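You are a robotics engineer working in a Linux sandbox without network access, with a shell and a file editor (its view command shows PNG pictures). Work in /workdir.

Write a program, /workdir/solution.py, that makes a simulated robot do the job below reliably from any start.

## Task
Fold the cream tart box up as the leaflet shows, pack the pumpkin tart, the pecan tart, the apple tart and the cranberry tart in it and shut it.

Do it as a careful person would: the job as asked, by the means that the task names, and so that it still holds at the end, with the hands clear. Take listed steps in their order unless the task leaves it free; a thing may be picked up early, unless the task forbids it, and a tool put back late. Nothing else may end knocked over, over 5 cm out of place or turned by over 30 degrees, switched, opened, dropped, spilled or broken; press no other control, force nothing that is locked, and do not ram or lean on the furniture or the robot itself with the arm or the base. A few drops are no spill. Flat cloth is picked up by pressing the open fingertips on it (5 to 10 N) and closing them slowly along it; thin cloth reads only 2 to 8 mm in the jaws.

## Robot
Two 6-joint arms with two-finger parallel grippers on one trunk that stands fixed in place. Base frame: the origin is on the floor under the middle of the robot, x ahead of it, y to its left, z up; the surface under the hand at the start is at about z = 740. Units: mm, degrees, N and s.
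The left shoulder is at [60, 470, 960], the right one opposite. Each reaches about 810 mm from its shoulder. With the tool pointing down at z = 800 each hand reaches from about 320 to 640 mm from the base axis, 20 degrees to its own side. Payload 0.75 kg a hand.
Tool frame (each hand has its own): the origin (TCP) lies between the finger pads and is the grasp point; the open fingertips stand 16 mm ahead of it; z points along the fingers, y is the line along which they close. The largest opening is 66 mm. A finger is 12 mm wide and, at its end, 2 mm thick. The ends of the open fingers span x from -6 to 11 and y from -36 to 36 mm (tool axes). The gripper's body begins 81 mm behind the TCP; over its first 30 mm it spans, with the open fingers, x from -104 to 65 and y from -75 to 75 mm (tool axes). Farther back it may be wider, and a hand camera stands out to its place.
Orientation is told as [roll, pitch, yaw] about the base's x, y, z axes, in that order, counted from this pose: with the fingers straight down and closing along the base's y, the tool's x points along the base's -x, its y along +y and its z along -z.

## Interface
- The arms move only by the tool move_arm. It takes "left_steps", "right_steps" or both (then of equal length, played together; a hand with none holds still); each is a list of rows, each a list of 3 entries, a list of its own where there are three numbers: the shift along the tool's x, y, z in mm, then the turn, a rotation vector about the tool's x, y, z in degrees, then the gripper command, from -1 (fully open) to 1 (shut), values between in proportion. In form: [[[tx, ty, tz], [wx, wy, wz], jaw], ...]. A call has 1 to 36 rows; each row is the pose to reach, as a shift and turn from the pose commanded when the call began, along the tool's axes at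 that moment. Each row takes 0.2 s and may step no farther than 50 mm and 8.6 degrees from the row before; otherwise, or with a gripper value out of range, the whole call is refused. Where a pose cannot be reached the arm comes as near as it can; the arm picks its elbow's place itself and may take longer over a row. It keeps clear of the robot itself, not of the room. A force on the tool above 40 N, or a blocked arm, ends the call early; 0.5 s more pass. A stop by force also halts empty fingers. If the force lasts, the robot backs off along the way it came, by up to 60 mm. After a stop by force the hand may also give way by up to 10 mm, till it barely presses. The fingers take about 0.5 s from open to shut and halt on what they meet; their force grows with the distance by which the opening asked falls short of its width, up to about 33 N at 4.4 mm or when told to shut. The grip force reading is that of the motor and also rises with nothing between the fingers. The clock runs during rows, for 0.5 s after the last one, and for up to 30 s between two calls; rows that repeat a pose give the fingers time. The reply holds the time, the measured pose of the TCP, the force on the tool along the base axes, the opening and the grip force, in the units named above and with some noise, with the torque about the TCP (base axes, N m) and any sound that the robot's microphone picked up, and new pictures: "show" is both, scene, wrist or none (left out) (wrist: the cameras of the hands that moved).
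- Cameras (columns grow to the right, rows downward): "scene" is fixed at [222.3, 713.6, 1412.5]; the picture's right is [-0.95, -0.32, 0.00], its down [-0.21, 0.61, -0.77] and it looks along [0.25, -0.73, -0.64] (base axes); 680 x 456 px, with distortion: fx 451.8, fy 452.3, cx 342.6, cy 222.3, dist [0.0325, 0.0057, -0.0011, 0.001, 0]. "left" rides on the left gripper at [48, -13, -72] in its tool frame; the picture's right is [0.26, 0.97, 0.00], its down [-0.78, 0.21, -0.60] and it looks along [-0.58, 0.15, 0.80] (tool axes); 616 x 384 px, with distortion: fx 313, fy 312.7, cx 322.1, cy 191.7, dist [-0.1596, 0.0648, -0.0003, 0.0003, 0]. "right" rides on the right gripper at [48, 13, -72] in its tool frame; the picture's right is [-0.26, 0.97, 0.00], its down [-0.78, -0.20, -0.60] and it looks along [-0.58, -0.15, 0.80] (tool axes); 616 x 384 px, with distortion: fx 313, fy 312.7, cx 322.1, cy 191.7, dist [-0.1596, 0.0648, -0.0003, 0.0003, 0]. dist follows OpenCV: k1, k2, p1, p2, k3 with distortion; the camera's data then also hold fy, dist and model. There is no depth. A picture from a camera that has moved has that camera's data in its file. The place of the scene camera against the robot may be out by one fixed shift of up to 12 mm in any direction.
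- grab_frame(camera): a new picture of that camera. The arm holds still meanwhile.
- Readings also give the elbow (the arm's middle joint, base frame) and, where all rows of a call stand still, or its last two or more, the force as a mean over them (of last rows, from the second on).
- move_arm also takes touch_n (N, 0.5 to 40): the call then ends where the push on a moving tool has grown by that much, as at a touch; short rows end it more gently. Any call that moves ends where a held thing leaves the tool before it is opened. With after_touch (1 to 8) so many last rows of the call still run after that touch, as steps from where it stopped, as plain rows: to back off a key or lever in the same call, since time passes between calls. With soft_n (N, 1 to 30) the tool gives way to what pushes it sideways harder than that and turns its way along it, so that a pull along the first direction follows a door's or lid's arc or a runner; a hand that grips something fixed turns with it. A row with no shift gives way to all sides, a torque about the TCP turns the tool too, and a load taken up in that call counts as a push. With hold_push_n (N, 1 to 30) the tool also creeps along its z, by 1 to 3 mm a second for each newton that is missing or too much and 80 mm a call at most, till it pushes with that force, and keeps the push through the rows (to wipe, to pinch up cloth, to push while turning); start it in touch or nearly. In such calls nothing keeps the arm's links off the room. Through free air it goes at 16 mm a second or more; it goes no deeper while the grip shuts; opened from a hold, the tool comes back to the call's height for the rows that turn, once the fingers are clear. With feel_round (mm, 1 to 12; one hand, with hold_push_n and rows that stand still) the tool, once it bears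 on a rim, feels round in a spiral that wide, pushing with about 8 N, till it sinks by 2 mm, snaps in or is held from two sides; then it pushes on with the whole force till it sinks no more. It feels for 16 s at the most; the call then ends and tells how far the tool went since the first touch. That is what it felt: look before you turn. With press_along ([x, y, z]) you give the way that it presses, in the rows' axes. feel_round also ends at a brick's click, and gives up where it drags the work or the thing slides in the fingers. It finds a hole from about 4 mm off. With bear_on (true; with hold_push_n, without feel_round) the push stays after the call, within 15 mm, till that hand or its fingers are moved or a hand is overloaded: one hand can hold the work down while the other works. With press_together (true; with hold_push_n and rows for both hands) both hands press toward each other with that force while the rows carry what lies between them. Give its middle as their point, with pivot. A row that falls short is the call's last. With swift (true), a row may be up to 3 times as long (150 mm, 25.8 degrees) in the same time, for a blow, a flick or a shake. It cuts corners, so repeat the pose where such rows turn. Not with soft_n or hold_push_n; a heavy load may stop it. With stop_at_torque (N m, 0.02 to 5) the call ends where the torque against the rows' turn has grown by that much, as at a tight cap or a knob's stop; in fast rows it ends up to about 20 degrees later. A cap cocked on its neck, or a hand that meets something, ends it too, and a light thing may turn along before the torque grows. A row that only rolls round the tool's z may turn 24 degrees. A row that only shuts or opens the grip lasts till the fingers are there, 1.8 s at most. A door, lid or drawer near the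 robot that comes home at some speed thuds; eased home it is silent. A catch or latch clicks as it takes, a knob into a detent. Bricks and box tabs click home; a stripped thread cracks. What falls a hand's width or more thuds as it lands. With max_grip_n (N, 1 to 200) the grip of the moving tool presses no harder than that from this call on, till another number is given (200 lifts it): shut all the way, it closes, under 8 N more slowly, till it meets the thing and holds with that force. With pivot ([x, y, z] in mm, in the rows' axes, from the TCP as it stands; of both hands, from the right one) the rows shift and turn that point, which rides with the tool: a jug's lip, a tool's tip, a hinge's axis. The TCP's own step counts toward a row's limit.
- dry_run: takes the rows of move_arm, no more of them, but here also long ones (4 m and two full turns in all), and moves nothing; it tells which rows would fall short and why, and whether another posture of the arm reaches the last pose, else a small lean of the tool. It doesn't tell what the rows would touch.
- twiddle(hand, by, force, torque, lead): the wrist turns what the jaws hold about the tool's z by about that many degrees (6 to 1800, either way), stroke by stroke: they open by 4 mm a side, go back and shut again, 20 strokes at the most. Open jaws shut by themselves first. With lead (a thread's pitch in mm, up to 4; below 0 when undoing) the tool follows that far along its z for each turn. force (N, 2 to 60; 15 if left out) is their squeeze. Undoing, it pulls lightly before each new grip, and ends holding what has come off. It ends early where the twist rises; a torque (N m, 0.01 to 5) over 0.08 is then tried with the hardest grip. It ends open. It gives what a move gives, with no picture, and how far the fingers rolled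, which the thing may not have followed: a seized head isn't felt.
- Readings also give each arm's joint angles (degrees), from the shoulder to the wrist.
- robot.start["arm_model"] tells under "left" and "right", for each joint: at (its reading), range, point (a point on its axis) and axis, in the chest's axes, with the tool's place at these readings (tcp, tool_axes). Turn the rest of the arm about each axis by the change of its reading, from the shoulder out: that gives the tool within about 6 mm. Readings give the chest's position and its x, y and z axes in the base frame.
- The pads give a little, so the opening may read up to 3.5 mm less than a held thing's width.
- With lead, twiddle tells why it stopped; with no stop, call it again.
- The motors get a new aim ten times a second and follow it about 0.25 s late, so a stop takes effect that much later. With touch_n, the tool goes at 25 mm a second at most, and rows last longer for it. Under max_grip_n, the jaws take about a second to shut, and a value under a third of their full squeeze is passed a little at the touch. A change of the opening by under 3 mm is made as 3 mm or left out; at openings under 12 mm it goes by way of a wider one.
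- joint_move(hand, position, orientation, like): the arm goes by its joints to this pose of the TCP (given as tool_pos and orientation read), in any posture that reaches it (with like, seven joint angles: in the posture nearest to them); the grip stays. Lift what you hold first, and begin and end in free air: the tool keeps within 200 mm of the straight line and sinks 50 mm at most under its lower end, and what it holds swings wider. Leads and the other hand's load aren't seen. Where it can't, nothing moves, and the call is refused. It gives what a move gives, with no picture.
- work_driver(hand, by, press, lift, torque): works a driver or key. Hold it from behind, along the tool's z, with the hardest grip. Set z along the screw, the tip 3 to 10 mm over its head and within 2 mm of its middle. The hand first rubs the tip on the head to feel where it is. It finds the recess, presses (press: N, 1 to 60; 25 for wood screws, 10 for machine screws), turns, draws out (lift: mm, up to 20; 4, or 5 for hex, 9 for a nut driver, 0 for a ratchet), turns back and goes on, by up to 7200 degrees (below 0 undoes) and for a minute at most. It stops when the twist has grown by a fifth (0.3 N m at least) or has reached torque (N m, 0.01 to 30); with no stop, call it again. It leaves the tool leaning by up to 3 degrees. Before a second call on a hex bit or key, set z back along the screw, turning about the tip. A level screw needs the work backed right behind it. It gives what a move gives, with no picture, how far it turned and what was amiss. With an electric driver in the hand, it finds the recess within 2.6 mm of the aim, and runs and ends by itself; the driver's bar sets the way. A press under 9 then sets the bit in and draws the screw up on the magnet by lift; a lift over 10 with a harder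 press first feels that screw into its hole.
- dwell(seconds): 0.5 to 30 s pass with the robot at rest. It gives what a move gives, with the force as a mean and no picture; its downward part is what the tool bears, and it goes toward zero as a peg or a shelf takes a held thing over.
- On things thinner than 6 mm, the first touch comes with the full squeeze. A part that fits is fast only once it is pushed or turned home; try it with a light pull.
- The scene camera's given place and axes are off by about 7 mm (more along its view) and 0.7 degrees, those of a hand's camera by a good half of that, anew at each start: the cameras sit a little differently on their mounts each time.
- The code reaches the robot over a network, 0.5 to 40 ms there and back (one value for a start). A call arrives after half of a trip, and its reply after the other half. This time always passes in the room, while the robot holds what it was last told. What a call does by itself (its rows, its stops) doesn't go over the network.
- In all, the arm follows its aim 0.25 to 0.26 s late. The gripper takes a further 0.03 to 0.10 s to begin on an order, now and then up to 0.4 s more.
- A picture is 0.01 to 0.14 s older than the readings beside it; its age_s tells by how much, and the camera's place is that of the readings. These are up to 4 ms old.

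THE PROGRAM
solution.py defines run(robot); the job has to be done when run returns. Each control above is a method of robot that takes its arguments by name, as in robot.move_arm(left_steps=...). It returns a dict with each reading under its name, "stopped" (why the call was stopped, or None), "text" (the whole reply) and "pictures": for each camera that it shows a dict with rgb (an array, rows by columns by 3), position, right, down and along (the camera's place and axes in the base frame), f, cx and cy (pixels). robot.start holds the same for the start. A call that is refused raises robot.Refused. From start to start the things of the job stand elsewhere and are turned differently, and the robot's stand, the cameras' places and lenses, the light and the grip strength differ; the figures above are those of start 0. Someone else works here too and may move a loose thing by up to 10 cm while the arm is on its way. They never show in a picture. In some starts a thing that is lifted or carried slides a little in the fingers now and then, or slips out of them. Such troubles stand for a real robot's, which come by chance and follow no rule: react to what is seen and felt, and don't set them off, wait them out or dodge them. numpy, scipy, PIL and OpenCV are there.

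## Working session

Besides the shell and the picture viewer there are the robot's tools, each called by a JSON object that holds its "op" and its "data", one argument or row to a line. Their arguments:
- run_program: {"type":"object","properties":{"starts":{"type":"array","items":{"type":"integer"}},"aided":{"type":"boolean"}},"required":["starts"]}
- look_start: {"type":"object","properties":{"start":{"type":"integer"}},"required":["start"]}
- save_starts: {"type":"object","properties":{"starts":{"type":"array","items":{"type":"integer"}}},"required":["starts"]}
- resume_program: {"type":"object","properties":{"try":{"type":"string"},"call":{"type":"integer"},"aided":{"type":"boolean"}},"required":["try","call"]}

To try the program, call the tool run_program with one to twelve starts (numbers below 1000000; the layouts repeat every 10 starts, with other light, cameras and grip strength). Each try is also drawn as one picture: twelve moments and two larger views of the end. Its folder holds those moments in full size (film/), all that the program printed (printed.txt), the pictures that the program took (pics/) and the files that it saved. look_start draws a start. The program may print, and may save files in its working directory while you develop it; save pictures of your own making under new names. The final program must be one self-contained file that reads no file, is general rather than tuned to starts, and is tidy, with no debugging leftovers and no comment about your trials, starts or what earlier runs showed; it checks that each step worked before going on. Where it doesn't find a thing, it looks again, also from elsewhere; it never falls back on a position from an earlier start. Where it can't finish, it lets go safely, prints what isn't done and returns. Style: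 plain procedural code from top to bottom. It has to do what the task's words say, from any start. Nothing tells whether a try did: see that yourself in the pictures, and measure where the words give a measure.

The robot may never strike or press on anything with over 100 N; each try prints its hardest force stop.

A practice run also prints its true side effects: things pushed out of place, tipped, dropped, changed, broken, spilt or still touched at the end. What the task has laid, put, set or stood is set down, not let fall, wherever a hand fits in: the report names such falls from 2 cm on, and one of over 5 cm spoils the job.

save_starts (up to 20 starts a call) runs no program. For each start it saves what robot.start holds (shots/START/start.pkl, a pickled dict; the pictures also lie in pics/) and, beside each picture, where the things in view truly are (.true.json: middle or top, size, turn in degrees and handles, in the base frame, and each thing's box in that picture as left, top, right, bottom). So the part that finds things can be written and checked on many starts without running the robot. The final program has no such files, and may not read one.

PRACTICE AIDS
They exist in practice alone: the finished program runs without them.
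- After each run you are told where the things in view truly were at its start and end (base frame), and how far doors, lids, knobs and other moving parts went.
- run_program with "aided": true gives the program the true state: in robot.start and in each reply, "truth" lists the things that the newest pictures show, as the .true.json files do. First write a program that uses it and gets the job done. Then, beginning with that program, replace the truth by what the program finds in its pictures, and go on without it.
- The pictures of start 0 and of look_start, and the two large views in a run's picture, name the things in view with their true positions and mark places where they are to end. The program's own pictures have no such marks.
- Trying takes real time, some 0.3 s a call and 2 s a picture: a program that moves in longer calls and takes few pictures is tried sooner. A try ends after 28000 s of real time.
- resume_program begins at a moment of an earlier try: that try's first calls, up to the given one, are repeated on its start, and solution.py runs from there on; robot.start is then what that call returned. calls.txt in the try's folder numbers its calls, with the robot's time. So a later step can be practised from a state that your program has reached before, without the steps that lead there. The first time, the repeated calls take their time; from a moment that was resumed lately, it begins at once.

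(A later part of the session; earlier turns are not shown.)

```bash
cd /workdir && cat src/a_arm.py src/b_box.py
```

```text
"""Fold the tart box, pack the four tarts in it and shut it.

The arms are first calibrated on the flat blank. After that a model of the box (its place and
its hinge angles) is fitted to the hand cameras' pictures around every step. The steps are laid
out in the box's own frame and given to whichever hand reaches them; the other one holds the box.
Units: mm, degrees, N.
"""
import functools
import itertools
import re
from types import SimpleNamespace

import cv2
import numpy as np
from scipy.optimize import least_squares
from scipy.spatial.transform import Rotation

TABLE = 740.0
X, Y, Z = np.eye(3)
NO_FORCE = np.zeros(3)
HANDS = ('left', 'right')
OTHER = {'left': 'right', 'right': 'left'}
MIRROR = {'left': -1, 'right': 1}

job = SimpleNamespace()     # the robot, its last reply and what is known of the things
arm = {}                    # each arm's calibration and what it was last told


class Trouble(Exception):
    """A step did not go as planned."""


# ---------------------------------------------------------------- geometry

def unit(v):
    return np.asarray(v, float) / np.linalg.norm(v, axis=-1, keepdims=True)


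def turn(axis, degrees):
    """Rotation matrix, or a stack of them, about a unit axis."""
    x, y, z = axis
    K = np.array([[0, -z, y], [z, 0, -x], [-y, x, 0]])
    a = np.radians(np.asarray(degrees, float))[..., None, None]
    return np.eye(3) + np.sin(a) * K + (1 - np.cos(a)) * (K @ K)


def spin(vector):
    return Rotation.from_rotvec(vector, degrees=True).as_matrix()


def spin_of(R):
    return Rotation.from_matrix(R).as_rotvec(degrees=True)


def tool_axes(z, y):
    """Axes of a tool that points along z and closes as nearly along y as it can."""
    z = unit(z)
    y = unit(y - z * np.dot(y, z))
    return np.column_stack([np.cross(y, z), y, z])


def block(R, t, low, high):
    """A solid block as axes, middle and half sizes."""
    low, high = np.array(low, float), np.array(high, float)
    return R, t + R @ ((low + high) / 2), (high - low) / 2


def distance(points, blocks):
    """Distance of each point from the nearest block, negative inside."""
    nearest = np.full(points.shape[:-1], 1e3)
    for R, middle, half in blocks:
        d = np.abs((points - middle) @ R) - half
        outside = np.sqrt((np.maximum(d, 0) ** 2).sum(-1))
        nearest = np.minimum(nearest, outside + np.minimum(d.max(-1), 0))
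    return nearest


# ---------------------------------------------------------------- the arms

DOWN = np.diag([-1.0, 1.0, -1.0])
SHOULDER = {'left': np.array([60, 470, 960.0]), 'right': np.array([60, -470, 960.0])}
UPPER_ARM, FOREARM, HAND = np.array([60, 0, 300.0]), 300.0, 199.8
JOINT_LOW = np.array([-175, -104, 2, -175, -105, -175.0])
JOINT_HIGH = np.array([175, 70, 178, 175, 126, 175.0])
PLATFORM = block(np.eye(3), np.zeros(3), (-300, -900, 795), (190, 900, 832))
OPEN = 66.0


def chain(hand, q):
    """Joint axes, elbow, wrist and tool axes at these joint angles."""
    q, s = np.moveaxis(np.asarray(q, float), -1, 0), MIRROR[hand]
    A = turn(Z, s * q[0]) @ turn(Y, q[1])
    B = A @ turn(Y, q[2])
    C = B @ turn(Z, s * q[3])
    R = C @ turn(Y, q[4]) @ turn(Z, s * q[5])
    elbow = SHOULDER[hand] + A @ UPPER_ARM
    axes = (s * Z, A[..., 1], A[..., 1], s * B[..., 2], C[..., 1], s * R[..., 2])
    return axes, elbow, elbow + B[..., 2] * FOREARM, R


def forward(hand, q):
    _, _, wrist, R = chain(hand, q)
    return wrist + R[..., 2] * HAND, R


def tool_pose(hand, q):
    p, R = forward(hand, q)
    return p + arm[hand].shift, R


def inverse(hand, p, R):
    """Joint angles for tool poses in both wrist postures (first axis), and the room left to the limits."""
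    s, upper = MIRROR[hand], np.linalg.norm(UPPER_ARM)
    bend = np.degrees(np.arctan2(UPPER_ARM[0], UPPER_ARM[2]))
    w = p - arm[hand].shift - R[..., 2] * HAND - SHOULDER[hand]
    reach = np.linalg.norm(w, axis=-1)
    e = np.arccos(np.clip((reach ** 2 - upper ** 2 - FOREARM ** 2) / (2 * upper * FOREARM), -1, 1))
    q1 = s * np.degrees(np.arctan2(w[..., 1], w[..., 0]))
    q2 = np.degrees(np.arctan2(np.hypot(w[..., 0], w[..., 1]), w[..., 2])
                    - np.arctan2(FOREARM * np.sin(e), upper + FOREARM * np.cos(e))) - bend
    q3 = np.degrees(e) + bend
    M = turn(Y, -q2 - q3) @ turn(Z, -s * q1) @ R
    q4 = s * np.degrees(np.arctan2(M[..., 1, 2], M[..., 0, 2]))
    q5 = np.degrees(np.arccos(np.clip(M[..., 2, 2], -1, 1)))
    q6 = s * np.degrees(np.arctan2(M[..., 2, 1], -M[..., 2, 0]))
    q = np.array([np.stack([q1, q2, q3, q4, q5, q6], -1),
                  np.stack([q1, q2, q3, q4 % 360 - 180, -q5, q6 % 360 - 180], -1)])
    read = q - arm[hand].offset
    limits = np.minimum(read - JOINT_LOW, JOINT_HIGH - read).min(-1)
    return q, np.minimum(np.minimum(603 - reach, 1.5 * (q5 - 12)), 3 * (limits - 1))


def nearest_joints(hand, p, R, near):
    q, room = inverse(hand, p, R)
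    k = np.abs(q - near).sum(-1).argmin()
    return q[k], room[k]


def read_joints(hand):
    """The motors' angles; the tool's reading has more digits than theirs, so it is used to refine them."""
    rough = np.delete(np.asarray(job.reply[hand + '_joint angles'], float), 2)
    R = Rotation.from_euler('xyz', job.reply[hand + '_orientation'], degrees=True).as_matrix() @ DOWN
    fine, _ = nearest_joints(hand, job.reply[hand + '_tool_pos'] + arm[hand].shift, R, rough)
    return fine if np.abs(fine - rough).max() < 1 else rough


def joints(hand):
    return read_joints(hand) + arm[hand].offset


def measured(hand):
    return tool_pose(hand, joints(hand))


def joint_torque(hand, q, loads):
    """Torques (N m) from forces given as (point, force, number of joints that bear it)."""
    axes, elbow, wrist, _ = chain(hand, q)
    pivots = (SHOULDER[hand], SHOULDER[hand], elbow, wrist, wrist, wrist)
    return sum(np.einsum('ij,ij->i', axes, np.cross(point - np.array(pivots), force)) * (np.arange(6) < n)
               for point, force, n in loads) / 1000


def weight_torque(hand, q):
    _, elbow, wrist, R = chain(hand, q)
    return joint_torque(hand, q, [(0.35 * SHOULDER[hand] + 0.65 * elbow, -7.85 * Z, 2),
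                                  ((elbow + wrist) / 2, -7.36 * Z, 3), (wrist + R @ [-8, 0, 80], -7.85 * Z, 6)])


def push_torque(hand, q, force):
    p, R = forward(hand, q)
    return joint_torque(hand, q, [(p + 16 * R[:, 2], force, 6)])


COMPLIANCE = np.array([0.65, 0.125, 0.14, 0.4, 0.3, 0.5])
SAG, SAG_AT_REST = np.array([0, 0.137, 0.11, 1.0, 0.4, 0]), np.array([0, 0.18, 0, 0, 0, 0])
DRAG, DRAG_BY_LOAD = np.array([0.12, 0.17, 0, 0.15, 0.25, 0.2]), np.array([0, 0.092, 0.13, 0, 0, 0])


def motor_pose(hand, q, slide, force=NO_FORCE):
    """The pose to ask for so that the soft joints come to q, sliding this way and pushing so hard."""
    weight, push = weight_torque(hand, q), push_torque(hand, q, force)
    friction = DRAG + DRAG_BY_LOAD * np.abs(weight - push)
    lead = COMPLIANCE * push - SAG * weight - SAG_AT_REST + friction * slide
    return forward(hand, q - arm[hand].offset + lead)


def take_up(hand):
    """Go on from where the arm really is."""
    a = arm[hand]
    a.q, a.slide, a.force = joints(hand), np.zeros(6), NO_FORCE
    a.p, a.R = measured(hand)
    a.sent = motor_pose(hand, a.q, a.slide)


def keep(reply):
    job.reply = reply
    job.clicks += sum(line.count('click') for line in reply['text'].lower().split('\n') if 'heard' in line)
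    return reply


def wait(seconds):
    keep(job.robot.dwell(seconds=seconds))


def opening(hand):
    return job.reply[hand + '_opening']


def move(hand, way, step=25.0, degrees=6.0, rest=0, newtons=4.0, gliding=False, **options):
    """Move through waypoints (place, axes, opening, force); what is left out or None stays as it is."""
    a, rows = arm[hand], []
    last = (a.p, a.R, a.width, a.force)
    for point in way:
        point = [old if new is None else np.asarray(new, float) for new, old in zip((*point, None, None, None), last)]
        twist = spin_of(last[1].T @ point[1])
        count = max(1, int(np.ceil(max(np.linalg.norm(point[0] - last[0]) / step, np.linalg.norm(twist) / degrees,
                                       np.linalg.norm(point[3] - last[3]) / newtons) - 1e-6)))
        for t in np.arange(1, count + 1) / count:
            p, _, width, force = (old + t * (new - old) for new, old in zip(point, last))
            rows.append((p, last[1] @ spin(twist * t), float(width), force))
        last = point
    rows += rows[-1:] * rest
    while rows:
        states, q, slide = [], a.q, a.slide
        wound = q + COMPLIANCE * push_torque(hand, q, a.force)
        for p, R, width, force in rows[:36]:
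            before, (q, room) = q, nearest_joints(hand, p, R, q)
            if (room < -3 and abs(q[4]) > 12) or np.abs(q - before).max() > 60:
                raise Trouble(f'the {hand} arm does not reach')
            push = push_torque(hand, q, force)
            slide = np.clip(slide + (q + COMPLIANCE * push - wound) / 0.12, -1, 1)
            slide = np.where((np.abs(push) > 1.5) & (force[2] < -10) & (not gliding), np.sign(push), slide)
            wound = q + COMPLIANCE * push
            states.append(dict(p=p, R=R, width=width, force=force, q=q, slide=slide,
                               sent=motor_pose(hand, q, slide, force)))
        p0, R0 = a.sent
        steps = [[((s['sent'][0] - p0) @ R0).tolist(), spin_of(R0.T @ s['sent'][1]).tolist(),
                  float(np.clip(1 - 2 * s['width'] / OPEN, -1, 1))] for s in states]
        reply = keep(job.robot.move_arm(**{hand + '_steps': steps}, **options))
        vars(a).update(states[-1])
        done = len(states)
        if reply['stopped'] or 'out of reach' in reply['text']:
            take_up(hand)
            if 'held thing left' not in (reply['stopped'] or ''):
                raise Trouble(f'the {hand} arm was stopped: {reply["stopped"]}')
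            job.slips += 1
            done = int(re.search(r'row (\d+)', reply['stopped']).group(1))
        rows = rows[done:]


def grip(hand, width, rest=0, **options):
    move(hand, [(None, None, width)], rest=rest, **options)


def shift(hand, by, **options):
    move(hand, [(arm[hand].p + by,)], **options)


def swing(hand, q):
    """Go to these joint angles by one joint move."""
    a = arm[hand]
    slide = np.sign(q - joints(hand))
    p, R = motor_pose(hand, q, slide)
    reply = keep(job.robot.joint_move(
        hand=hand, position=p.tolist(), like=np.insert(q - a.offset, 2, 0).tolist(),
        orientation=Rotation.from_matrix(R @ DOWN).as_euler('xyz', degrees=True).tolist()))
    if reply['stopped'] or np.abs(joints(hand) - q).max() > 6:
        take_up(hand)
        raise Trouble(f'the {hand} arm did not get there: {reply["stopped"]}')
    a.sent, a.q, a.slide, a.force = (p, R), q, slide, NO_FORCE
    a.p, a.R = tool_pose(hand, q)


# ---------------------------------------------------------------- the hand's shape and free air

HAND_BLOCKS = (((-20, -76, -97), (20, 76, -71)), ((-32, -36, -200), (32, 36, -95)),
               ((-112, -22, -135), (-20, 22, -88)), ((20, -35, -100), (65, 35, -68)))
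HAND_BALLS = np.array([(0, y, -84, 24) for y in (-58, -29, 0, 29, 58)] + [(0, 0, z, 43) for z in (-118, -158, -198)]
                      + [(-48, 0, -112, 32), (-88, 0, -112, 32), (44, -14, -84, 27), (44, 14, -84, 27)], float)
FINGER_BALLS = np.array([(2, 2, 9, 8), (2, 5, -6, 12), (1, 8, -26, 17), (0, 10, -52, 19)], float)


def crust(low, high):
    grid = [np.linspace(a, b, int(np.ceil((b - a) / 22)) + 1) for a, b in zip(low, high)]
    points = np.stack(np.meshgrid(*grid), -1).reshape(-1, 3)
    return points[((points == low) | (points == high)).sum(1) >= 2]


HAND_POINTS = np.vstack([crust(*b) for b in HAND_BLOCKS])


def finger_points(width, side=0):
    """Points on the edges of one finger (side 1 or -1) or of both (0)."""
    if not side:
        return np.vstack([finger_points(width, 1), finger_points(width, -1)])
    depth = np.array([0, 1, 2, 3, 4, 5.5, 7, 8.5, 10, 12, 14, 16, 18, 20, 23, 25, 28, 31, 34, 37, 40, 45, 50, 60, 72, 85])
    taper = np.minimum(depth, 45)
    return np.vstack([np.column_stack([x, side * (width / 2 + y), 16 - depth])
                      for x in (-3 - 0.31 * taper, 8 + 0.22 * taper) for y in (0 * taper, 2 + 0.38 * taper)])


def fingertip(width, side):
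    return np.array([2.5, side * width / 2, 16])


def hand_balls(p, R, width):
    """Middles and radii of balls that fill the hand."""
    finger = FINGER_BALLS + [0, width / 2, 0, 0]
    balls = np.vstack([HAND_BALLS, finger, finger * [1, -1, 1, 1]])
    return p[..., None, :] + balls[:, :3] @ np.swapaxes(R, -1, -2), balls[:, 3]


def arm_balls(hand, q, width):
    _, elbow, wrist, R = chain(hand, q)
    middles, radii = hand_balls(wrist + R[..., 2] * HAND, R, width)
    forearm = np.stack([wrist + t * (elbow - wrist) for t in (0.2, 0.4, 0.6, 0.8, 1)], -2)
    return np.concatenate([middles, forearm], -2) + arm[hand].shift, np.r_[radii, [42] * 5]


def ball_gap(balls, others):
    """Least gap between each set of balls and one other set."""
    (a, ra), (b, rb) = balls, others
    squared = (a ** 2).sum(-1)[..., None] + (b ** 2).sum(-1) - 2 * a @ b.T
    return (np.sqrt(np.maximum(squared, 0)) - ra[:, None] - rb).min((-1, -2))


def air(hand, q, other=True):
    """Gap between the arm at these joint angles and everything else."""
    middles, radii = balls = arm_balls(hand, q, arm[hand].width)
    gap = (np.minimum(distance(middles, job.room + box_blocks()), middles[..., 2] - TABLE) - radii).min(-1)
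    if other:
        gap = np.minimum(gap, ball_gap(balls, arm_balls(OTHER[hand], joints(OTHER[hand]), arm[OTHER[hand]].width)))
    return gap


def between(q0, q1, count=21):
    return np.linspace(q0, q1, count, axis=-2)


def route(hand, goal):
    """Joint angles to go through so that the arm gets to the goal through free air, or None."""
    start = joints(hand)
    need = min(30, air(hand, start) - 2, air(hand, goal) - 2)
    if air(hand, goal) < 5:
        return None
    if air(hand, between(start, goal)).min() >= need:
        return [goal]
    random = np.random.default_rng(0)
    for spread in (0.5, 1, 2):
        noise = random.normal(size=(150, 6)) * [15, 12, 15, 30, 25, 30] * spread - [0, 8, 0, 0, 0, 0]
        for first, second in ((0.5, 0.5), (0, 1)):
            stops = [np.clip(start + t * (goal - start) + noise, JOINT_LOW + 8, JOINT_HIGH - 8) for t in (first, second)]
            legs = [between(a, b, 13) for a, b in zip([start] + stops, stops + [goal])]
            fine = air(hand, np.concatenate(legs, -2)).min(-1) >= need
            fine &= np.all([(np.abs(q[:, 4]) > 15) & (q[:, 2] > 25) for q in stops], 0)
            if fine.any():
                k = np.where(fine, np.abs(noise).sum(1), np.inf).argmin()
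                return [q[k] for q in stops[:1 + (first != second)]] + [goal]
    return None


def parked(hand):
    s = -MIRROR[hand]
    return inverse(hand, np.array([330, s * 340, 1020.0]), tool_axes([0.3, -0.2 * s, -1], [0.5 * s, 1, 0]))[0][0]


def travel(hand, goal):
    """Go to these joint angles through free air; the other arm gives way unless it holds the box."""
    other = OTHER[hand]
    stops = route(hand, goal)
    if job.holder != other and (stops is None or len(stops) > 2):
        for q in route(other, parked(other)) or []:
            fly(other, q)
        stops = route(hand, goal)
    if stops is None:
        raise Trouble(f'no free way for the {hand} arm')
    for q in stops:
        fly(hand, q)


def fly(hand, q):
    """A joint move, in two parts where the tool would swing wide or low."""
    path = between(joints(hand), q)
    p = forward(hand, path)[0]
    if np.linalg.norm(p - np.linspace(p[0], p[-1], len(p)), axis=1).max() > 150 or p[:, 2].min() < p[[0, -1], 2].min() - 35:
        middle = path[7:14]
        fly(hand, middle[np.abs(middle[:, 4]).clip(0, 30).argmax()])
        fly(hand, q)
    else:
        swing(hand, q)


# ---------------------------------------------------------------- the box

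SIDES = ('left side', 'right side')
FRONT = ('front wall', 'wall top', 'inner wall')
LID = ('back wall', 'lid', 'lid flap')
WINGS = ('left lid wing', 'right lid wing')
FRONT_EARS = ('left front ear', 'right front ear')
BACK_EARS = ('left back ear', 'right back ear')
CARD = 1.5                  # half the card's thickness


def cut_blank():
    """The panels of the flat blank: x runs across it, y toward the lid, from the middle of the floor."""
    panels = {}

    def add(name, parent, hinge, outward, outline):
        outline = np.array([(x, y, 0.0) for x, y in outline])
        if np.cross(outline, np.roll(outline, -1, 0))[:, 2].sum() < 0:
            outline = outline[::-1]
        panels[name] = SimpleNamespace(parent=parent, hinge=np.array([*hinge, 0.0]), outline=outline,
                                       outward=np.array([*outward, 0.0]), axis=np.cross([*outward, 0.0], Z))

    def both(half):
        return half + [(-x, y) for x, y in half[::-1]]

    add('floor', None, (0, 0), (0, 1), both([(81.5, -81.5), (81.5, 81.5)]))
    add('front wall', 'floor', (0, -81.5), (0, -1), both([(82.7, -81.5), (82.7, -132.5)]))
    add('wall top', 'front wall', (0, -132.5), (0, -1), both([(78.5, -132.5), (78.5, -138.7)]))
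    add('inner wall', 'wall top', (0, -138.7), (0, -1), both([(78.5, -138.7), (75.6, -187.2)]))
    add('back wall', 'floor', (0, 81.5), (0, 1), both([(81.4, 81.5), (81.4, 134)]))
    add('lid', 'back wall', (0, 134), (0, 1), both([(77.7, 134), (77.7, 286)]))
    add('lid flap', 'lid', (0, 286), (0, 1), both([(72.5, 286), (60.5, 328.9)]))
    side = ((81.5, -78), (132.2, -78), (132.2, 78), (81.5, 78))
    ear = ((84.5, 78), (130.3, 78), (130.3, 117.1), (120.3, 137.2), (84.5, 137.2))
    wing = ((77.7, 139.5), (85.8, 141.6), (94.9, 147.6), (106.3, 161.2), (119.8, 186.2), (119.9, 262.7), (77.7, 279.4))
    for s, name in ((-1, 'left'), (1, 'right')):
        add(f'{name} side', 'floor', (s * 81.5, 0), (s, 0), [(s * x, y) for x, y in side])
        for t, end in ((-1, 'front'), (1, 'back')):
            add(f'{name} {end} ear', f'{name} side', (s * 107, t * 78), (0, t), [(s * x, t * y) for x, y in ear])
        add(f'{name} lid wing', 'lid', (s * 77.7, 215), (s, 0), [(s * x, y) for x, y in wing])
    return panels


PANELS = cut_blank()


def folded(angles):
    """For each panel, the turn and shift that take it from the flat blank to its place in the box's frame."""
    places = {'floor': (np.eye(3), CARD * Z)}
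    for name, panel in list(PANELS.items())[1:]:
        R, t = places[panel.parent]
        Q = turn(panel.axis, angles[name])
        places[name] = (R @ Q, t + R @ (panel.hinge - Q @ panel.hinge))
    return places


def panel_blocks(angles, without=()):
    return [block(R, t, PANELS[name].outline.min(0) - CARD * Z, PANELS[name].outline.max(0) + CARD * Z)
            for name, (R, t) in folded(angles).items() if name not in without]


def frame(pose):
    """Axes and origin of a frame that stands on the table at (x, y, yaw)."""
    pose = np.asarray(pose, float)
    return turn(Z, pose[..., 2]), pose * [1, 1, 0] + TABLE * Z


def box_blocks():
    if job.pose is None:
        return []
    Q, t = frame(job.pose)
    return [(Q @ R, t + Q @ middle, half) for R, middle, half in panel_blocks(job.angles)]
```

```bash
cd /workdir && cat src/e_plan.py src/f_steps.py
```

```text
# ---------------------------------------------------------------- laying out a step in the box's frame

ENOUGH = 18.0               # room to spare beyond this counts no more
HOVER = 90.0                # height of the fingertips before and after a step


def shape(angles, changes=()):
    """The box with some hinges changed: where its panels are, and the blocks that they fill."""
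    angles = {**angles, **dict(changes)}
    key = tuple(round(float(angles[name]), 1) for name in HINGES)
    if key not in job.cache:
        job.cache[key] = SimpleNamespace(angles=angles, places=folded(angles), blocks=dict(zip(PANELS, panel_blocks(angles))))
    return job.cache[key]


def hinge_frame(box, name):
    """A hinge's middle, the way out across it, its axis and the normal of the panel that bears it."""
    panel = PANELS[name]
    R, t = box.places[panel.parent]
    return t + R @ panel.hinge, R @ panel.outward, R @ panel.axis, R[:, 2]


def astride(hinge, out, along, flip):
    """Axes of a hand that closes across a hinge and leans outward and along it; finger flip is the outer one."""
    _, outward, axis, normal = hinge
    return turn(axis, -out) @ turn(outward, along) @ tool_axes(-normal, flip * outward)


def standing(R, width, side, point):
    """The TCP's place when this fingertip stands on the point."""
    tips = finger_points(width, side)
    lowest = (tips[tips[:, 2] == 16] @ R[2]).min()
    return np.r_[(point - R @ fingertip(width, side))[:2], point[2] - lowest]


def touching(box, name, flat, R, width, side):
    """The TCP's place when this finger lies against a panel's outside, its tip over a point of the flat blank."""
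    (Q, t), outline = box.places[name], PANELS[name].outline[:, :2]
    local = (finger_points(width, side) - fingertip(width, side)) @ R.T @ Q + [*flat, 0]
    over = ((local[:, :2] >= outline.min(0) - 0.5) & (local[:, :2] <= outline.max(0) + 0.5)).all(1)
    return t + Q @ [*flat, -CARD - local[over, 2].max(initial=0)] - R @ fingertip(width, side)


def spot(p, R, width, box, touches=(), force=NO_FORCE):
    """A waypoint, with the box as it is then and the panels that the fingers may touch."""
    return p, R, width, force, box, touches


def raised(point, height=HOVER):
    p, R, width, _, box, touches = point
    return spot(p + Z * max(0, height - (p + 16 * R[:, 2])[2]), R, width, box, touches)


def slack(way):
    """The same waypoints without a push."""
    return [(p, R, width, NO_FORCE) for p, R, width, *_ in way]


def option(cost, way, **more):
    return SimpleNamespace(cost=cost, way=way, clear=None, **more)


def clearance(choice, things=()):
    """Room between the hand and the table and those parts of the box that it is not to touch."""
    if choice.clear is None:
        choice.clear = ENOUGH
        for p, R, width, _, box, touches in choice.way:
            body, fingers = HAND_POINTS @ R.T + p, finger_points(width)[::2] @ R.T + p
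            apart = [b for name, b in box.blocks.items() if name not in touches and name != 'floor']
            choice.clear = min(choice.clear, body[:, 2].min(), distance(body, [*box.blocks.values(), *things]).min(),
                               3 * distance(fingers, [*apart, *things]).min())
            if choice.clear < 0:
                break
    return choice.clear


def placed(way, pose=None):
    Q, t = frame(job.pose if pose is None else pose)
    return [(t + Q @ p, Q @ R, width, Q @ force) for p, R, width, force, *_ in way]


def go(hand, way, **options):
    move(hand, placed(way), **options)


def reach_room(hand, choices, poses, room, stride=1):
    """For each place of the box and each choice: the room to the arm's limits and to the things around."""
    keys = sorted({*range(0, len(choices[0].way), stride), 1, len(choices[0].way) - 2, len(choices[0].way) - 1})
    P, R, width = (np.array([[c.way[k][i] for k in keys] for c in choices]) for i in range(3))
    tips = P[:, :, None] + np.stack([16 * R[..., 2] + s * width[..., None] / 2 * R[..., 1] for s in (-1, 1)], 2)
    balls = np.concatenate([P[:, :, None] + HAND_BALLS[[0, 4, 7, 9, 10], :3] @ np.swapaxes(R, -1, -2), tips], 2)
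    radii = np.r_[HAND_BALLS[[0, 4, 7, 9, 10], 3], 5, 5]
    rooms, postures = np.zeros((2, len(poses), len(choices)))
    for i, (Q, t) in enumerate(zip(*frame(poses))):
        q, free = inverse(hand, t + P @ Q.T, Q @ R)
        free = np.where(np.abs(np.diff(q, axis=2)).max((2, 3), initial=0) > 110, -99, free.min(2)) - [[0], [1]]
        free, postures[i] = np.minimum(free.max(0), ENOUGH), np.minimum(free, ENOUGH - np.array([[0], [1]])).argmax(0)
        points = t + balls[free > 0] @ Q.T
        near = (distance(points, room) - radii).min((1, 2)) - 5
        borne = np.where(points[:, :, -2:, 2] < TABLE + 7, table_depth(points[:, :, -2:]), 99).min((1, 2))
        free[free > 0] = np.minimum(free[free > 0], np.minimum(near, borne))
        rooms[i] = free
    return rooms, postures.astype(int)


def swept(way):
    balls = [hand_balls(p, R, width) for p, R, width, *_ in way]
    return [np.concatenate(part) for part in zip(*balls)]


def hold_choices(spots, boxes):
    """Ways to press the shut fingers on the floor while the box goes through these shapes."""
    choices = []
    blocks = [b for box in boxes for name, b in box.blocks.items() if name != 'floor' and b[1][2] > 4]
    for (k, (x, y)), lean, roll in itertools.product(enumerate(spots), (12, 26, 40), (0, 90, 180, 270)):
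        for heading in range(0, 360, 30):
            R = turn(Z, heading) @ turn(Y, lean) @ turn(Z, roll) @ DOWN
            down = spot(standing(R, 0, 0, np.array([x, y, 2 * CARD])), R, 0, boxes[0])
            choices.append(option(1.5 * k + lean / 15, [raised(down), down]))
    middles, radii = (np.array(part) for part in zip(*[hand_balls(*c.way[1][:3]) for c in choices]))
    for choice, gap in zip(choices, (distance(middles, blocks) - radii).min(1)):
        choice.clear = min(2 * gap, ENOUGH)
    return [c for c in choices if c.clear > 0]


HOLDING = ((slice(None), slice(-1, None)), (slice(0, 1), slice(None)), (slice(-1, None), slice(None)))


def task(work, helps=(), hands=HANDS, things=(), together=HOLDING):
    """The choices for the working hand and for the one that helps, with the gaps between them.

    helps are choices or spots on the floor to hold; together pairs the parts of two ways that run at once.
    """
    work = [c for c in work if clearance(c, things) > 0]
    if not work:
        raise Trouble('the fingers have no room')
    boxes, gaps = list({id(point[4]): point[4] for point in work[0].way}.values()), 1e3
    if helps:
        helps = [c for c in (helps if hasattr(helps[0], 'way') else hold_choices(helps, boxes[::2] + boxes[-1:])) if clearance(c) > 0]
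        if not helps:
            raise Trouble('the helping hand has no room')
        for mine, theirs in together:
            middles, radii = zip(*[swept(c.way[theirs]) for c in helps])
            gaps = np.minimum(gaps, [ball_gap((np.array(middles), radii[0]), swept(c.way[mine])) for c in work])
    return SimpleNamespace(work=work, helps=helps, gaps=gaps, boxes=boxes, hands=hands)


def standing_room(boxes, poses, room):
    """Room between the box and the things around it, and how far it is from hanging over the table's edge."""
    Q, t = frame(poses)
    points = np.vstack([t0 + np.linspace(panel.outline, np.roll(panel.outline, -1, 0), 4, endpoint=False).reshape(-1, 3) @ R.T
                        for box in boxes for (R, t0), panel in zip(box.places.values(), PANELS.values())])
    _, kept = np.unique(np.round(points / 14), axis=0, return_index=True)
    return np.minimum(distance(t[:, None] + points[kept] @ np.swapaxes(Q, 1, 2), room).min(1), table_depth(t) - 65)


def rate(plan, poses, stride=1):
    """For each place of the box the score of each hand's choices: room to spare, less their cost."""
    scores = {}
    for hand in plan.hands:
        room, posture = reach_room(hand, plan.work, poses, job.room, stride)
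        room = np.minimum(room, [c.clear for c in plan.work])
        score = np.where(room > 0, room - [c.cost for c in plan.work], -99)[..., None]
        help_posture = None
        if plan.helps:
            live = (room > 0).any(1)
            helped, help_posture = np.zeros((2, len(poses), len(plan.helps)), int)
            if live.any():
                helped[live], help_posture[live] = reach_room(OTHER[hand], plan.helps, poses[live], job.room, stride)
            helped = np.minimum(helped, [c.clear for c in plan.helps]).astype(np.float32)
            pair = np.minimum(helped[:, None], (plan.gaps - 2).astype(np.float32))
            extra = np.where(pair > 0, (pair - ENOUGH) / 2 - np.float32([c.cost for c in plan.helps]), -99)
            score = score + (extra if stride == 1 else extra.max(2, keepdims=True))
        scores[hand] = (score, posture, help_posture)
    return scores


def joints_along(hand, way, posture):
    return inverse(hand, *(np.array(part) for part in list(zip(*placed(way)))[:2]))[0][posture]


def choose(plan):
    """The hand, its way and the helping hand's way that suit the box's present place best."""
    ranked = []
    for hand, (score, posture, help_posture) in rate(plan, job.pose[None]).items():
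        for k in np.argsort(-score[0], axis=None)[:60]:
            i, j = np.unravel_index(k, score[0].shape)
            if score[0, i, j] > -40:
                ranked.append((score[0, i, j], hand, i, j, posture[0, i], plan.helps and help_posture[0, j]))
    for _, hand, i, j, posture, help_posture in sorted(ranked, key=lambda r: -r[0]):
        work, other = plan.work[i], OTHER[hand]
        chosen = SimpleNamespace(**vars(work), hand=hand, posture=posture, help=None, help_posture=help_posture)
        if not plan.helps:
            return chosen
        chosen.help = plan.helps[j].way
        mine = arm_balls(hand, joints_along(hand, work.way, posture), 0)
        theirs = arm_balls(other, joints_along(other, chosen.help, help_posture)[-1], 0)
        if min(ball_gap((mine[0][:, -5:], mine[1][-5:]), theirs).min(), ball_gap(mine, (theirs[0][-5:], theirs[1][-5:])).min()) > 10:
            return chosen
    raise Trouble('no hand reaches')


def hover(hand, way, posture):
    travel(hand, joints_along(hand, way[:1], posture)[0])


def get_ready(chosen):
    """Bring the working hand over its start and have the other one hold the box down."""
    hand, other = chosen.hand, OTHER[chosen.hand]
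    if chosen.help is None:
        park(other)
    hover(hand, chosen.way, chosen.posture)
    if chosen.help:
        job.holder = hand
        hover(other, chosen.help, chosen.help_posture)
        job.holder = other
    glance(HANDS if chosen.help else [hand])
    if chosen.help:
        p, R, *_ = chosen.help[-1]
        go(other, [chosen.help[0], (p + 15 * Z, R, 0, NO_FORCE)], step=30)
        go(other, [(p + 2 * Z, R, 0, NO_FORCE), (p, R, 0, -25 * Z)], step=8, rest=1, newtons=7)
    grip(hand, chosen.way[0][2])


def lift_off(hand, height=HOVER, back=0.0):
    """Ease the push, draw the fingers back and raise them, leaning toward the shoulder if the arm is too short."""
    a = arm[hand]
    if a.force.any():
        move(hand, [(None, None, None, NO_FORCE)], newtons=13)
    p = a.p - back * a.R[:, 2]
    up = max(0, TABLE + height - (p + 16 * a.R[:, 2])[2])
    tops = [p + up * (Z + k * unit((SHOULDER[hand] - p) * [1, 1, 0])) for k in (0, 0.2, 0.4, 0.7, 1)]
    top = next((top for top in tops if nearest_joints(hand, top, a.R, a.q)[1] > 0), tops[0])
    move(hand, [(p,), (top,)], step=30)


def let_go():
    if job.holder:
        lift_off(job.holder)
    job.holder = None


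# ---------------------------------------------------------------- the folds

LEANS = (0, -12, 12, -24, 24, -36, 36)
FLIPS = (1, -1)


def family(name):
    return tuple(other for other in PANELS if name in lineage(other))


def free_edge(name):
    """How far a panel reaches out from its hinge."""
    panel = PANELS[name]
    return ((panel.outline - panel.hinge) @ panel.outward).max()


def plan_pick(angles, name, _):
    """A panel that lies flat is nipped by its cut edge, with the other finger inside its hinge, and levered up."""
    box = shape(angles, {hinge: 0 for hinge in lineage(name)})
    hinge, choices = hinge_frame(box, name), []
    flat = [other for other, (R, _) in box.places.items() if R[2, 2] > 0.9]
    twists = (50, 44, 38) if name == 'inner wall' else (34,)
    for offset, twist, along, flip in itertools.product((0, -30, 30) if name in SIDES else (0,), twists, LEANS[:5], FLIPS):
        def at(out, width, force=NO_FORCE, offset=offset, along=along, flip=flip):
            R = astride(hinge, out, along, flip)
            inner = hinge[0] + offset * hinge[2] + (free_edge(name) - 30 - width / 2) * hinge[1] + CARD * Z
            return spot(standing(R, width, -flip, inner), R, width, box, flat, force)
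        way = [raised(at(3, OPEN)), at(3, OPEN), at(-twist / 2, 58), at(-twist, 56), raised(at(8 - twist, 62))]
        choices.append(option(abs(offset) / 20 + abs(along) / 3 + (twists[0] - twist) / 3, way, at=at, twist=twist, axis=hinge[2]))
    return task(choices)


def pick(chosen):
    hand, press, tilt = chosen.hand, -26 * Z, 3.2
    get_ready(chosen)

    def lean(out, width, jaws=None, **options):
        p, R, *_ = chosen.at(out, width)
        go(hand, [(p, R, width if jaws is None else jaws, press)], **options)

    p, R, *_ = chosen.at(tilt, OPEN)
    go(hand, [(p + 15 * Z, R, OPEN, NO_FORCE)], step=30)
    go(hand, [(p + 3 * Z, R, OPEN, NO_FORCE)], step=8)
    lean(tilt, OPEN, rest=1)
    while tilt > 0:
        torque = job.reply[hand + '_wrist_torque'] @ frame(job.pose)[0] @ chosen.axis
        if torque < -0.25:
            break
        tilt -= 0.3 + 0.8 * max(torque, 0)
        lean(tilt, OPEN)
    for twist in (13, chosen.twist):
        move(hand, [(None, None, 0)], max_grip_n=10)
        width = opening(hand)
        lean(-twist, width, 0, degrees=3.5, rest=2)
        if twist == 13:
            lean(-8, width, 0, degrees=3)
            lean(-3, OPEN, degrees=3)
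            lean(tilt, OPEN, degrees=3)
    wait(2)
    lean(8 - twist, width, 0, degrees=4)
    move(hand, [(None, None, min(OPEN, width + 8), NO_FORCE)], max_grip_n=200, newtons=13)
    lift_off(hand)


def fold_over(chosen, first, seconds, back, step=8):
    """Come down to the start, push the panel over, hold it there to set the crease, and let it spring back."""
    hand, way = chosen.hand, chosen.way
    get_ready(chosen)
    go(hand, [raised(way[1], 16)], step=30)
    go(hand, way[1:first], step=6, rest=1)
    go(hand, way[first:-1], step=step, rest=2)
    wait(seconds)
    go(hand, slack(way[-3:-3 - back:-1]), step=14, newtons=8)


def plan_side(angles, name, top):
    """The outer finger slides under the side and pushes it up and well over."""
    box, s, start = shape(angles), PANELS[name].outward[0], angles[name]
    hinge, choices = hinge_frame(box, name), []
    stages = [(0, 60), (0, 45), (22, 42), (35, 40), (50, 39), (65, 38)] if start < 40 else [(start - 20, 38), (start - 5, 38)]
    stages += [(angle, 38) for angle in (80, 95, 110, 122, 134, 143, 151) if start < angle < top - 2] + [(top, 38)]
    for y, out, along, flip in itertools.product((-40, 40), (30, 22), LEANS, FLIPS):
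        R, way = astride(hinge, out, along, flip), []
        for angle, reach in stages:
            now, flat = shape(angles, {name: max(angle, start) if start < 40 else angle}), (s * (81.5 + reach), y)
            p = touching(now, name, flat, R, OPEN, flip) if angle else standing(R, OPEN, flip, np.array([*flat, 0.5]))
            push = np.interp(angle, [0, 50, 135, 143, 151, 160], [0, 5, 6.5, 10, 16, 20]) * (angle > start)
            way.append(spot(p, R, OPEN, now, family(name) + ('front wall', 'back wall'), push * now.places[name][0][:, 2]))
        choices.append(option(abs(along) / 6 + (30 - out) / 2, [raised(way[0])] + way + [raised(way[len(way) // 2])]))
    return task(choices, [(s * x, t * y) for x, y in ((10, 45), (-15, 50), (-35, 55)) for t in (1, -1)])


def fold_side(chosen):
    fold_over(chosen, 3, 8, 7)
    lift_off(chosen.hand)


def plan_ear(angles, name, top):
    """The outer finger sweeps the ear round, in front of the floor and on toward the side."""
    panel, box, start = PANELS[name], shape(angles), angles[name]
    s, t, hinge, choices = np.sign(panel.hinge[0]), panel.outward[1], hinge_frame(box, panel.parent), []
    for lean, tilt, yaw, flip in itertools.product((28, 20, 12, 4, 36), (8, 0, -8, -16), (0, 20), FLIPS):
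        R, way = turn(-t * X, lean) @ turn(Z, yaw * s * t) @ astride(hinge, tilt, 0, flip), []
        for angle in (start - 20, *np.linspace(start + 5, top, 9)):
            now = shape(angles, {name: angle, panel.parent: max(angles[panel.parent], 82 * (0 < angle < 110))})
            push = np.clip(angle / 35, 0, 2.5) * (angle > start) * now.places[name][0][:, 2]
            way.append(spot(touching(now, name, (s * 103, t * 124), R, 34, flip), R, 34, now, (name, 'front wall', 'back wall'), push))
        choices.append(option(abs(lean - 28) / 4 + (8 - tilt) / 2 + yaw / 20, [raised(way[0])] + way + [raised(way[5])]))
    return task(choices, [(s * x, t * y) for x, y in ((20, -20), (0, -35), (-25, -40), (-30, 0))])


def fold_ear(chosen):
    fold_over(chosen, 2, 3, 4, step=10)
    lift_off(chosen.hand)


FRONT_HOLDS = ((0, 15), (0, 35), (-25, 30), (25, 30))


def plan_raise(angles, *_):
    """A finger slides under the inner wall and brings the whole front up against the ears."""
    hinge, start, choices = hinge_frame(shape(angles), 'front wall'), [angles[name] for name in FRONT], []
    stages = [(None, 62, 0), (None, 44, 0), ((8, 10, 5), 42, 1), ((22, 15, 10), 40, 2), ((42, 20, 15), 38, 3),
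              ((64, 22, 18), 36, 3), ((82, 25, 20), 36, 4), ((88, 35, 25), 36, 4), ((89, 42, 28), 36, 5), ((89, 48, 30), 36, 5)]
    for out, along, flip in itertools.product((30, 22), LEANS[:5], FLIPS):
        R, way = astride(hinge, out, along, flip), []
        for bends, reach, push in stages:
            now, flat = shape(angles, zip(FRONT, np.maximum(bends or 0, start))), (0, -138.7 - reach)
            p = touching(now, 'inner wall', flat, R, 30, flip) if bends else standing(R, 30, flip, np.array([*flat, 0.5]))
            way.append(spot(p, R, 30, now, FRONT + FRONT_EARS, push * now.places['inner wall'][0][:, 2]))
        choices.append(option(abs(along) / 6 + (30 - out) / 2, [raised(way[0])] + way + [raised(way[5], 130)]))
    return task(choices, FRONT_HOLDS)


def raise_front(chosen):
    fold_over(chosen, 3, 3, 4)
    lift_off(chosen.hand, 130)


def plan_roll(angles, *_):
    """One finger rolls the inner wall over the ears and down, while the other comes to back the front wall."""
    hinge, choices = hinge_frame(shape(angles), 'front wall'), []
    middle, outward = hinge[:2]
    wall, top, inner = (angles[name] for name in FRONT)
    # hinge angles, lean, the outer finger's place inside the hinge, push inward and down, slide from the edge
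    stages = [((wall - 12, top - 3, inner - 3), 20, None, 0, 0, 0), ((wall, top, inner), 20, None, 0, 0, 0),
              ((max(wall, 75), top + 2, inner + 1), 20, None, 1, 0.5, 0), ((87, top + 5, inner + 2), 20, None, 1.5, 1, 0)]
    stages += [((a, max(b, top + 5), max(c, inner + 2)), *rest) for (a, b, c), *rest in (
        ((89, 46, 16), 20, None, 1.5, 2, 0), ((88, 51, 24), 20, None, 0.5, 3, 1), ((85, 54, 32), 20, -14, 0, 3, 1),
        ((83, 57, 42), 20, -11, -0.5, 3, 2), ((83, 60, 54), 20, -9, -1, 3, 3), ((85, 66, 64), 15, -6, -1, 3, 6),
        ((87, 74, 72), 8, -4, -1, 2, 9), ((89, 82, 80), 2, -3, -1, 1, 11))]
    for scale, along, flip in itertools.product((1, 0.7), LEANS, FLIPS):
        way = []
        for bends, out, outer, inward, down, slid in stages:
            R, now, flat = astride(hinge, out * scale, along, flip), shape(angles, zip(FRONT, bends)), (0, -181.7 + slid)
            Q, t = now.places['inner wall']
            inside = (middle - t - Q @ [*flat, -CARD]) @ outward
            width = OPEN if outer is None else np.clip((inside - outer) / abs(R[:, 1] @ outward), 12, OPEN)
            p = touching(now, 'inner wall', flat, R, width, -flip)
            way.append(spot(p, R, width, now, FRONT + FRONT_EARS, -inward * outward - down * Z))
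        choices.append(option(abs(along) / 6 + (1 - scale) * 20, [raised(way[0], 130)] + way + [raised(way[-1])]))
    return task(choices, FRONT_HOLDS)


def lock_front(hand):
    """With the doubled wall in the jaws, rock it about the outer fingertip until the tabs click into the floor."""
    grip(hand, 0, rest=2, max_grip_n=200)
    _, outward, axis, _ = (frame(job.pose)[0] @ v for v in hinge_frame(shape(job.angles), 'front wall'))
    p, R = measured(hand)
    side, clicks = np.sign(R[:, 1] @ outward), job.clicks
    pivot, now = p + R @ fingertip(opening(hand), side), 0
    arm[hand].p, arm[hand].R, arm[hand].force = p, R, NO_FORCE
    strokes = [(200, 5), (200, 10), (200, 15), (200, 8), (200, 0), (200, -8)]
    strokes += [(newtons, out) for newtons in (20, 14, 10, 20, 14, 7) for out in (0, 7, 0)]
    for newtons, out in strokes:
        Q = turn(axis, -out) @ R
        move(hand, [(pivot - Q @ fingertip(opening(hand), side), Q)], degrees=2, rest=1, max_grip_n=newtons)
        if job.clicks > clicks + 1:
            break
    move(hand, [(pivot - R @ fingertip(opening(hand), side), R)], degrees=2, max_grip_n=200)
    grip(hand, 35, rest=2)
    return job.clicks > clicks


def roll_front(chosen):
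    hand, way = chosen.hand, chosen.way
    get_ready(chosen)
    go(hand, way[1:2])
    go(hand, way[2:5], step=6, degrees=3)
    for point in way[5:-1]:
        go(hand, [point], step=6, degrees=3)
    job.locked = lock_front(hand)
    lift_off(hand, back=40)


LID_HOLDS = ((0, 10), (0, -20), (-25, -20), (25, -20))


def plan_lift(angles, *_):
    """A finger slides under the flap and swings the lid up until the back wall stands."""
    hinge, start, choices = hinge_frame(shape(angles), 'back wall'), [angles[name] for name in LID], []
    stages = [(None, 56, 1), (None, 33, 1), ((4, 0, 0), 26, 1), ((12, 1, 0), 22, 1), ((25, 4, 0), 20, 1), ((40, 7, 0), 20, 1),
              ((55, 12, 0), 22, 1), ((70, 18, 0), 24, 0.9), ((82, 26, 0), 24, 0.8), ((90, 34, 0), 24, 0.8)]
    for out, along, flip in itertools.product((45, 38), LEANS, FLIPS):
        way = []
        for bends, reach, scale in stages:
            R, now, flat = astride(hinge, out * scale, along, flip), shape(angles, zip(LID, np.maximum(bends or 0, start))), (0, 286 + reach)
            p = touching(now, 'lid flap', flat, R, 40, flip) if bends else standing(R, 40, flip, np.array([*flat, 0.5]))
            way.append(spot(p, R, 40, now, LID + WINGS))
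        p, R, *rest = way[5]
        choices.append(option(abs(along) / 6 + (45 - out) / 2, [raised(way[0])] + way + [(p - 45 * R[:, 2], R, *rest)]))
    return task(choices, LID_HOLDS)


def lift_lid(chosen):
    fold_over(chosen, 3, 3, 4, step=14)
    go(chosen.hand, chosen.way[-1:])


def clamp_way(angles, name, stages, flat, pointing, flip, touches):
    """The way of a hand that takes a panel by its faces and carries it through the stages."""
    way = []
    for back, width, changes in [(55, 30, stages[0]), (0, 30, stages[0])] + [(0, 0, s) for s in stages[1:]] + [(50, 25, stages[4])]:
        now = shape(angles, changes)
        Q, t = now.places[name]
        R = Q @ tool_axes(pointing, flip * Z)
        way.append(spot(t + Q @ [*flat, 0] - R @ [2.5, 0, 16 + back], R, width, now, touches))
    return way


def plan_wing(angles, name, top):
    s, choices = PANELS[name].outward[0], []
    stages = [{name: angle} for angle in np.linspace(angles[name], top, 9)]
    for stage in stages[4:]:
        stage['lid flap'] = -60     # the hand brushes the flap aside
    for (k, slant), flip in itertools.product(enumerate((34, 40, 28, 20)), FLIPS):
        way = clamp_way(angles, name, stages, (s * 110.7, 254), turn(Z, -s * slant) @ -Y, flip, (name, 'lid', 'lid flap'))
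        choices.append(option(3 * k, way))
    return task(choices, LID_HOLDS)


def plan_flap(angles, name, top):
    start, choices = np.array([angles[hinge] for hinge in LID]), []
    for slant, flip, wall in itertools.product((0, 15, -15, 30, -30, 45, -45), FLIPS, (40, 25, 10)):
        stages = [dict(zip(LID, bends)) for bends in np.linspace(start, (wall, 10, top), 9)]
        way = clamp_way(angles, name, stages, (0, 306), turn(Z, slant) @ -Y, flip, (name,))
        choices.append(option(abs(slant) / 5 + (40 - wall) / 5, way))
    return task(choices, LID_HOLDS)


def clamp_fold(chosen):
    hand, way = chosen.hand, chosen.way
    get_ready(chosen)
    go(hand, way[:2], step=14)
    grip(hand, 0, rest=1)
    go(hand, way[2:-1], step=12, rest=1)
    wait(3)
    go(hand, way[-3:4:-1], step=14)
    grip(hand, 25)
    go(hand, way[-1:])
```

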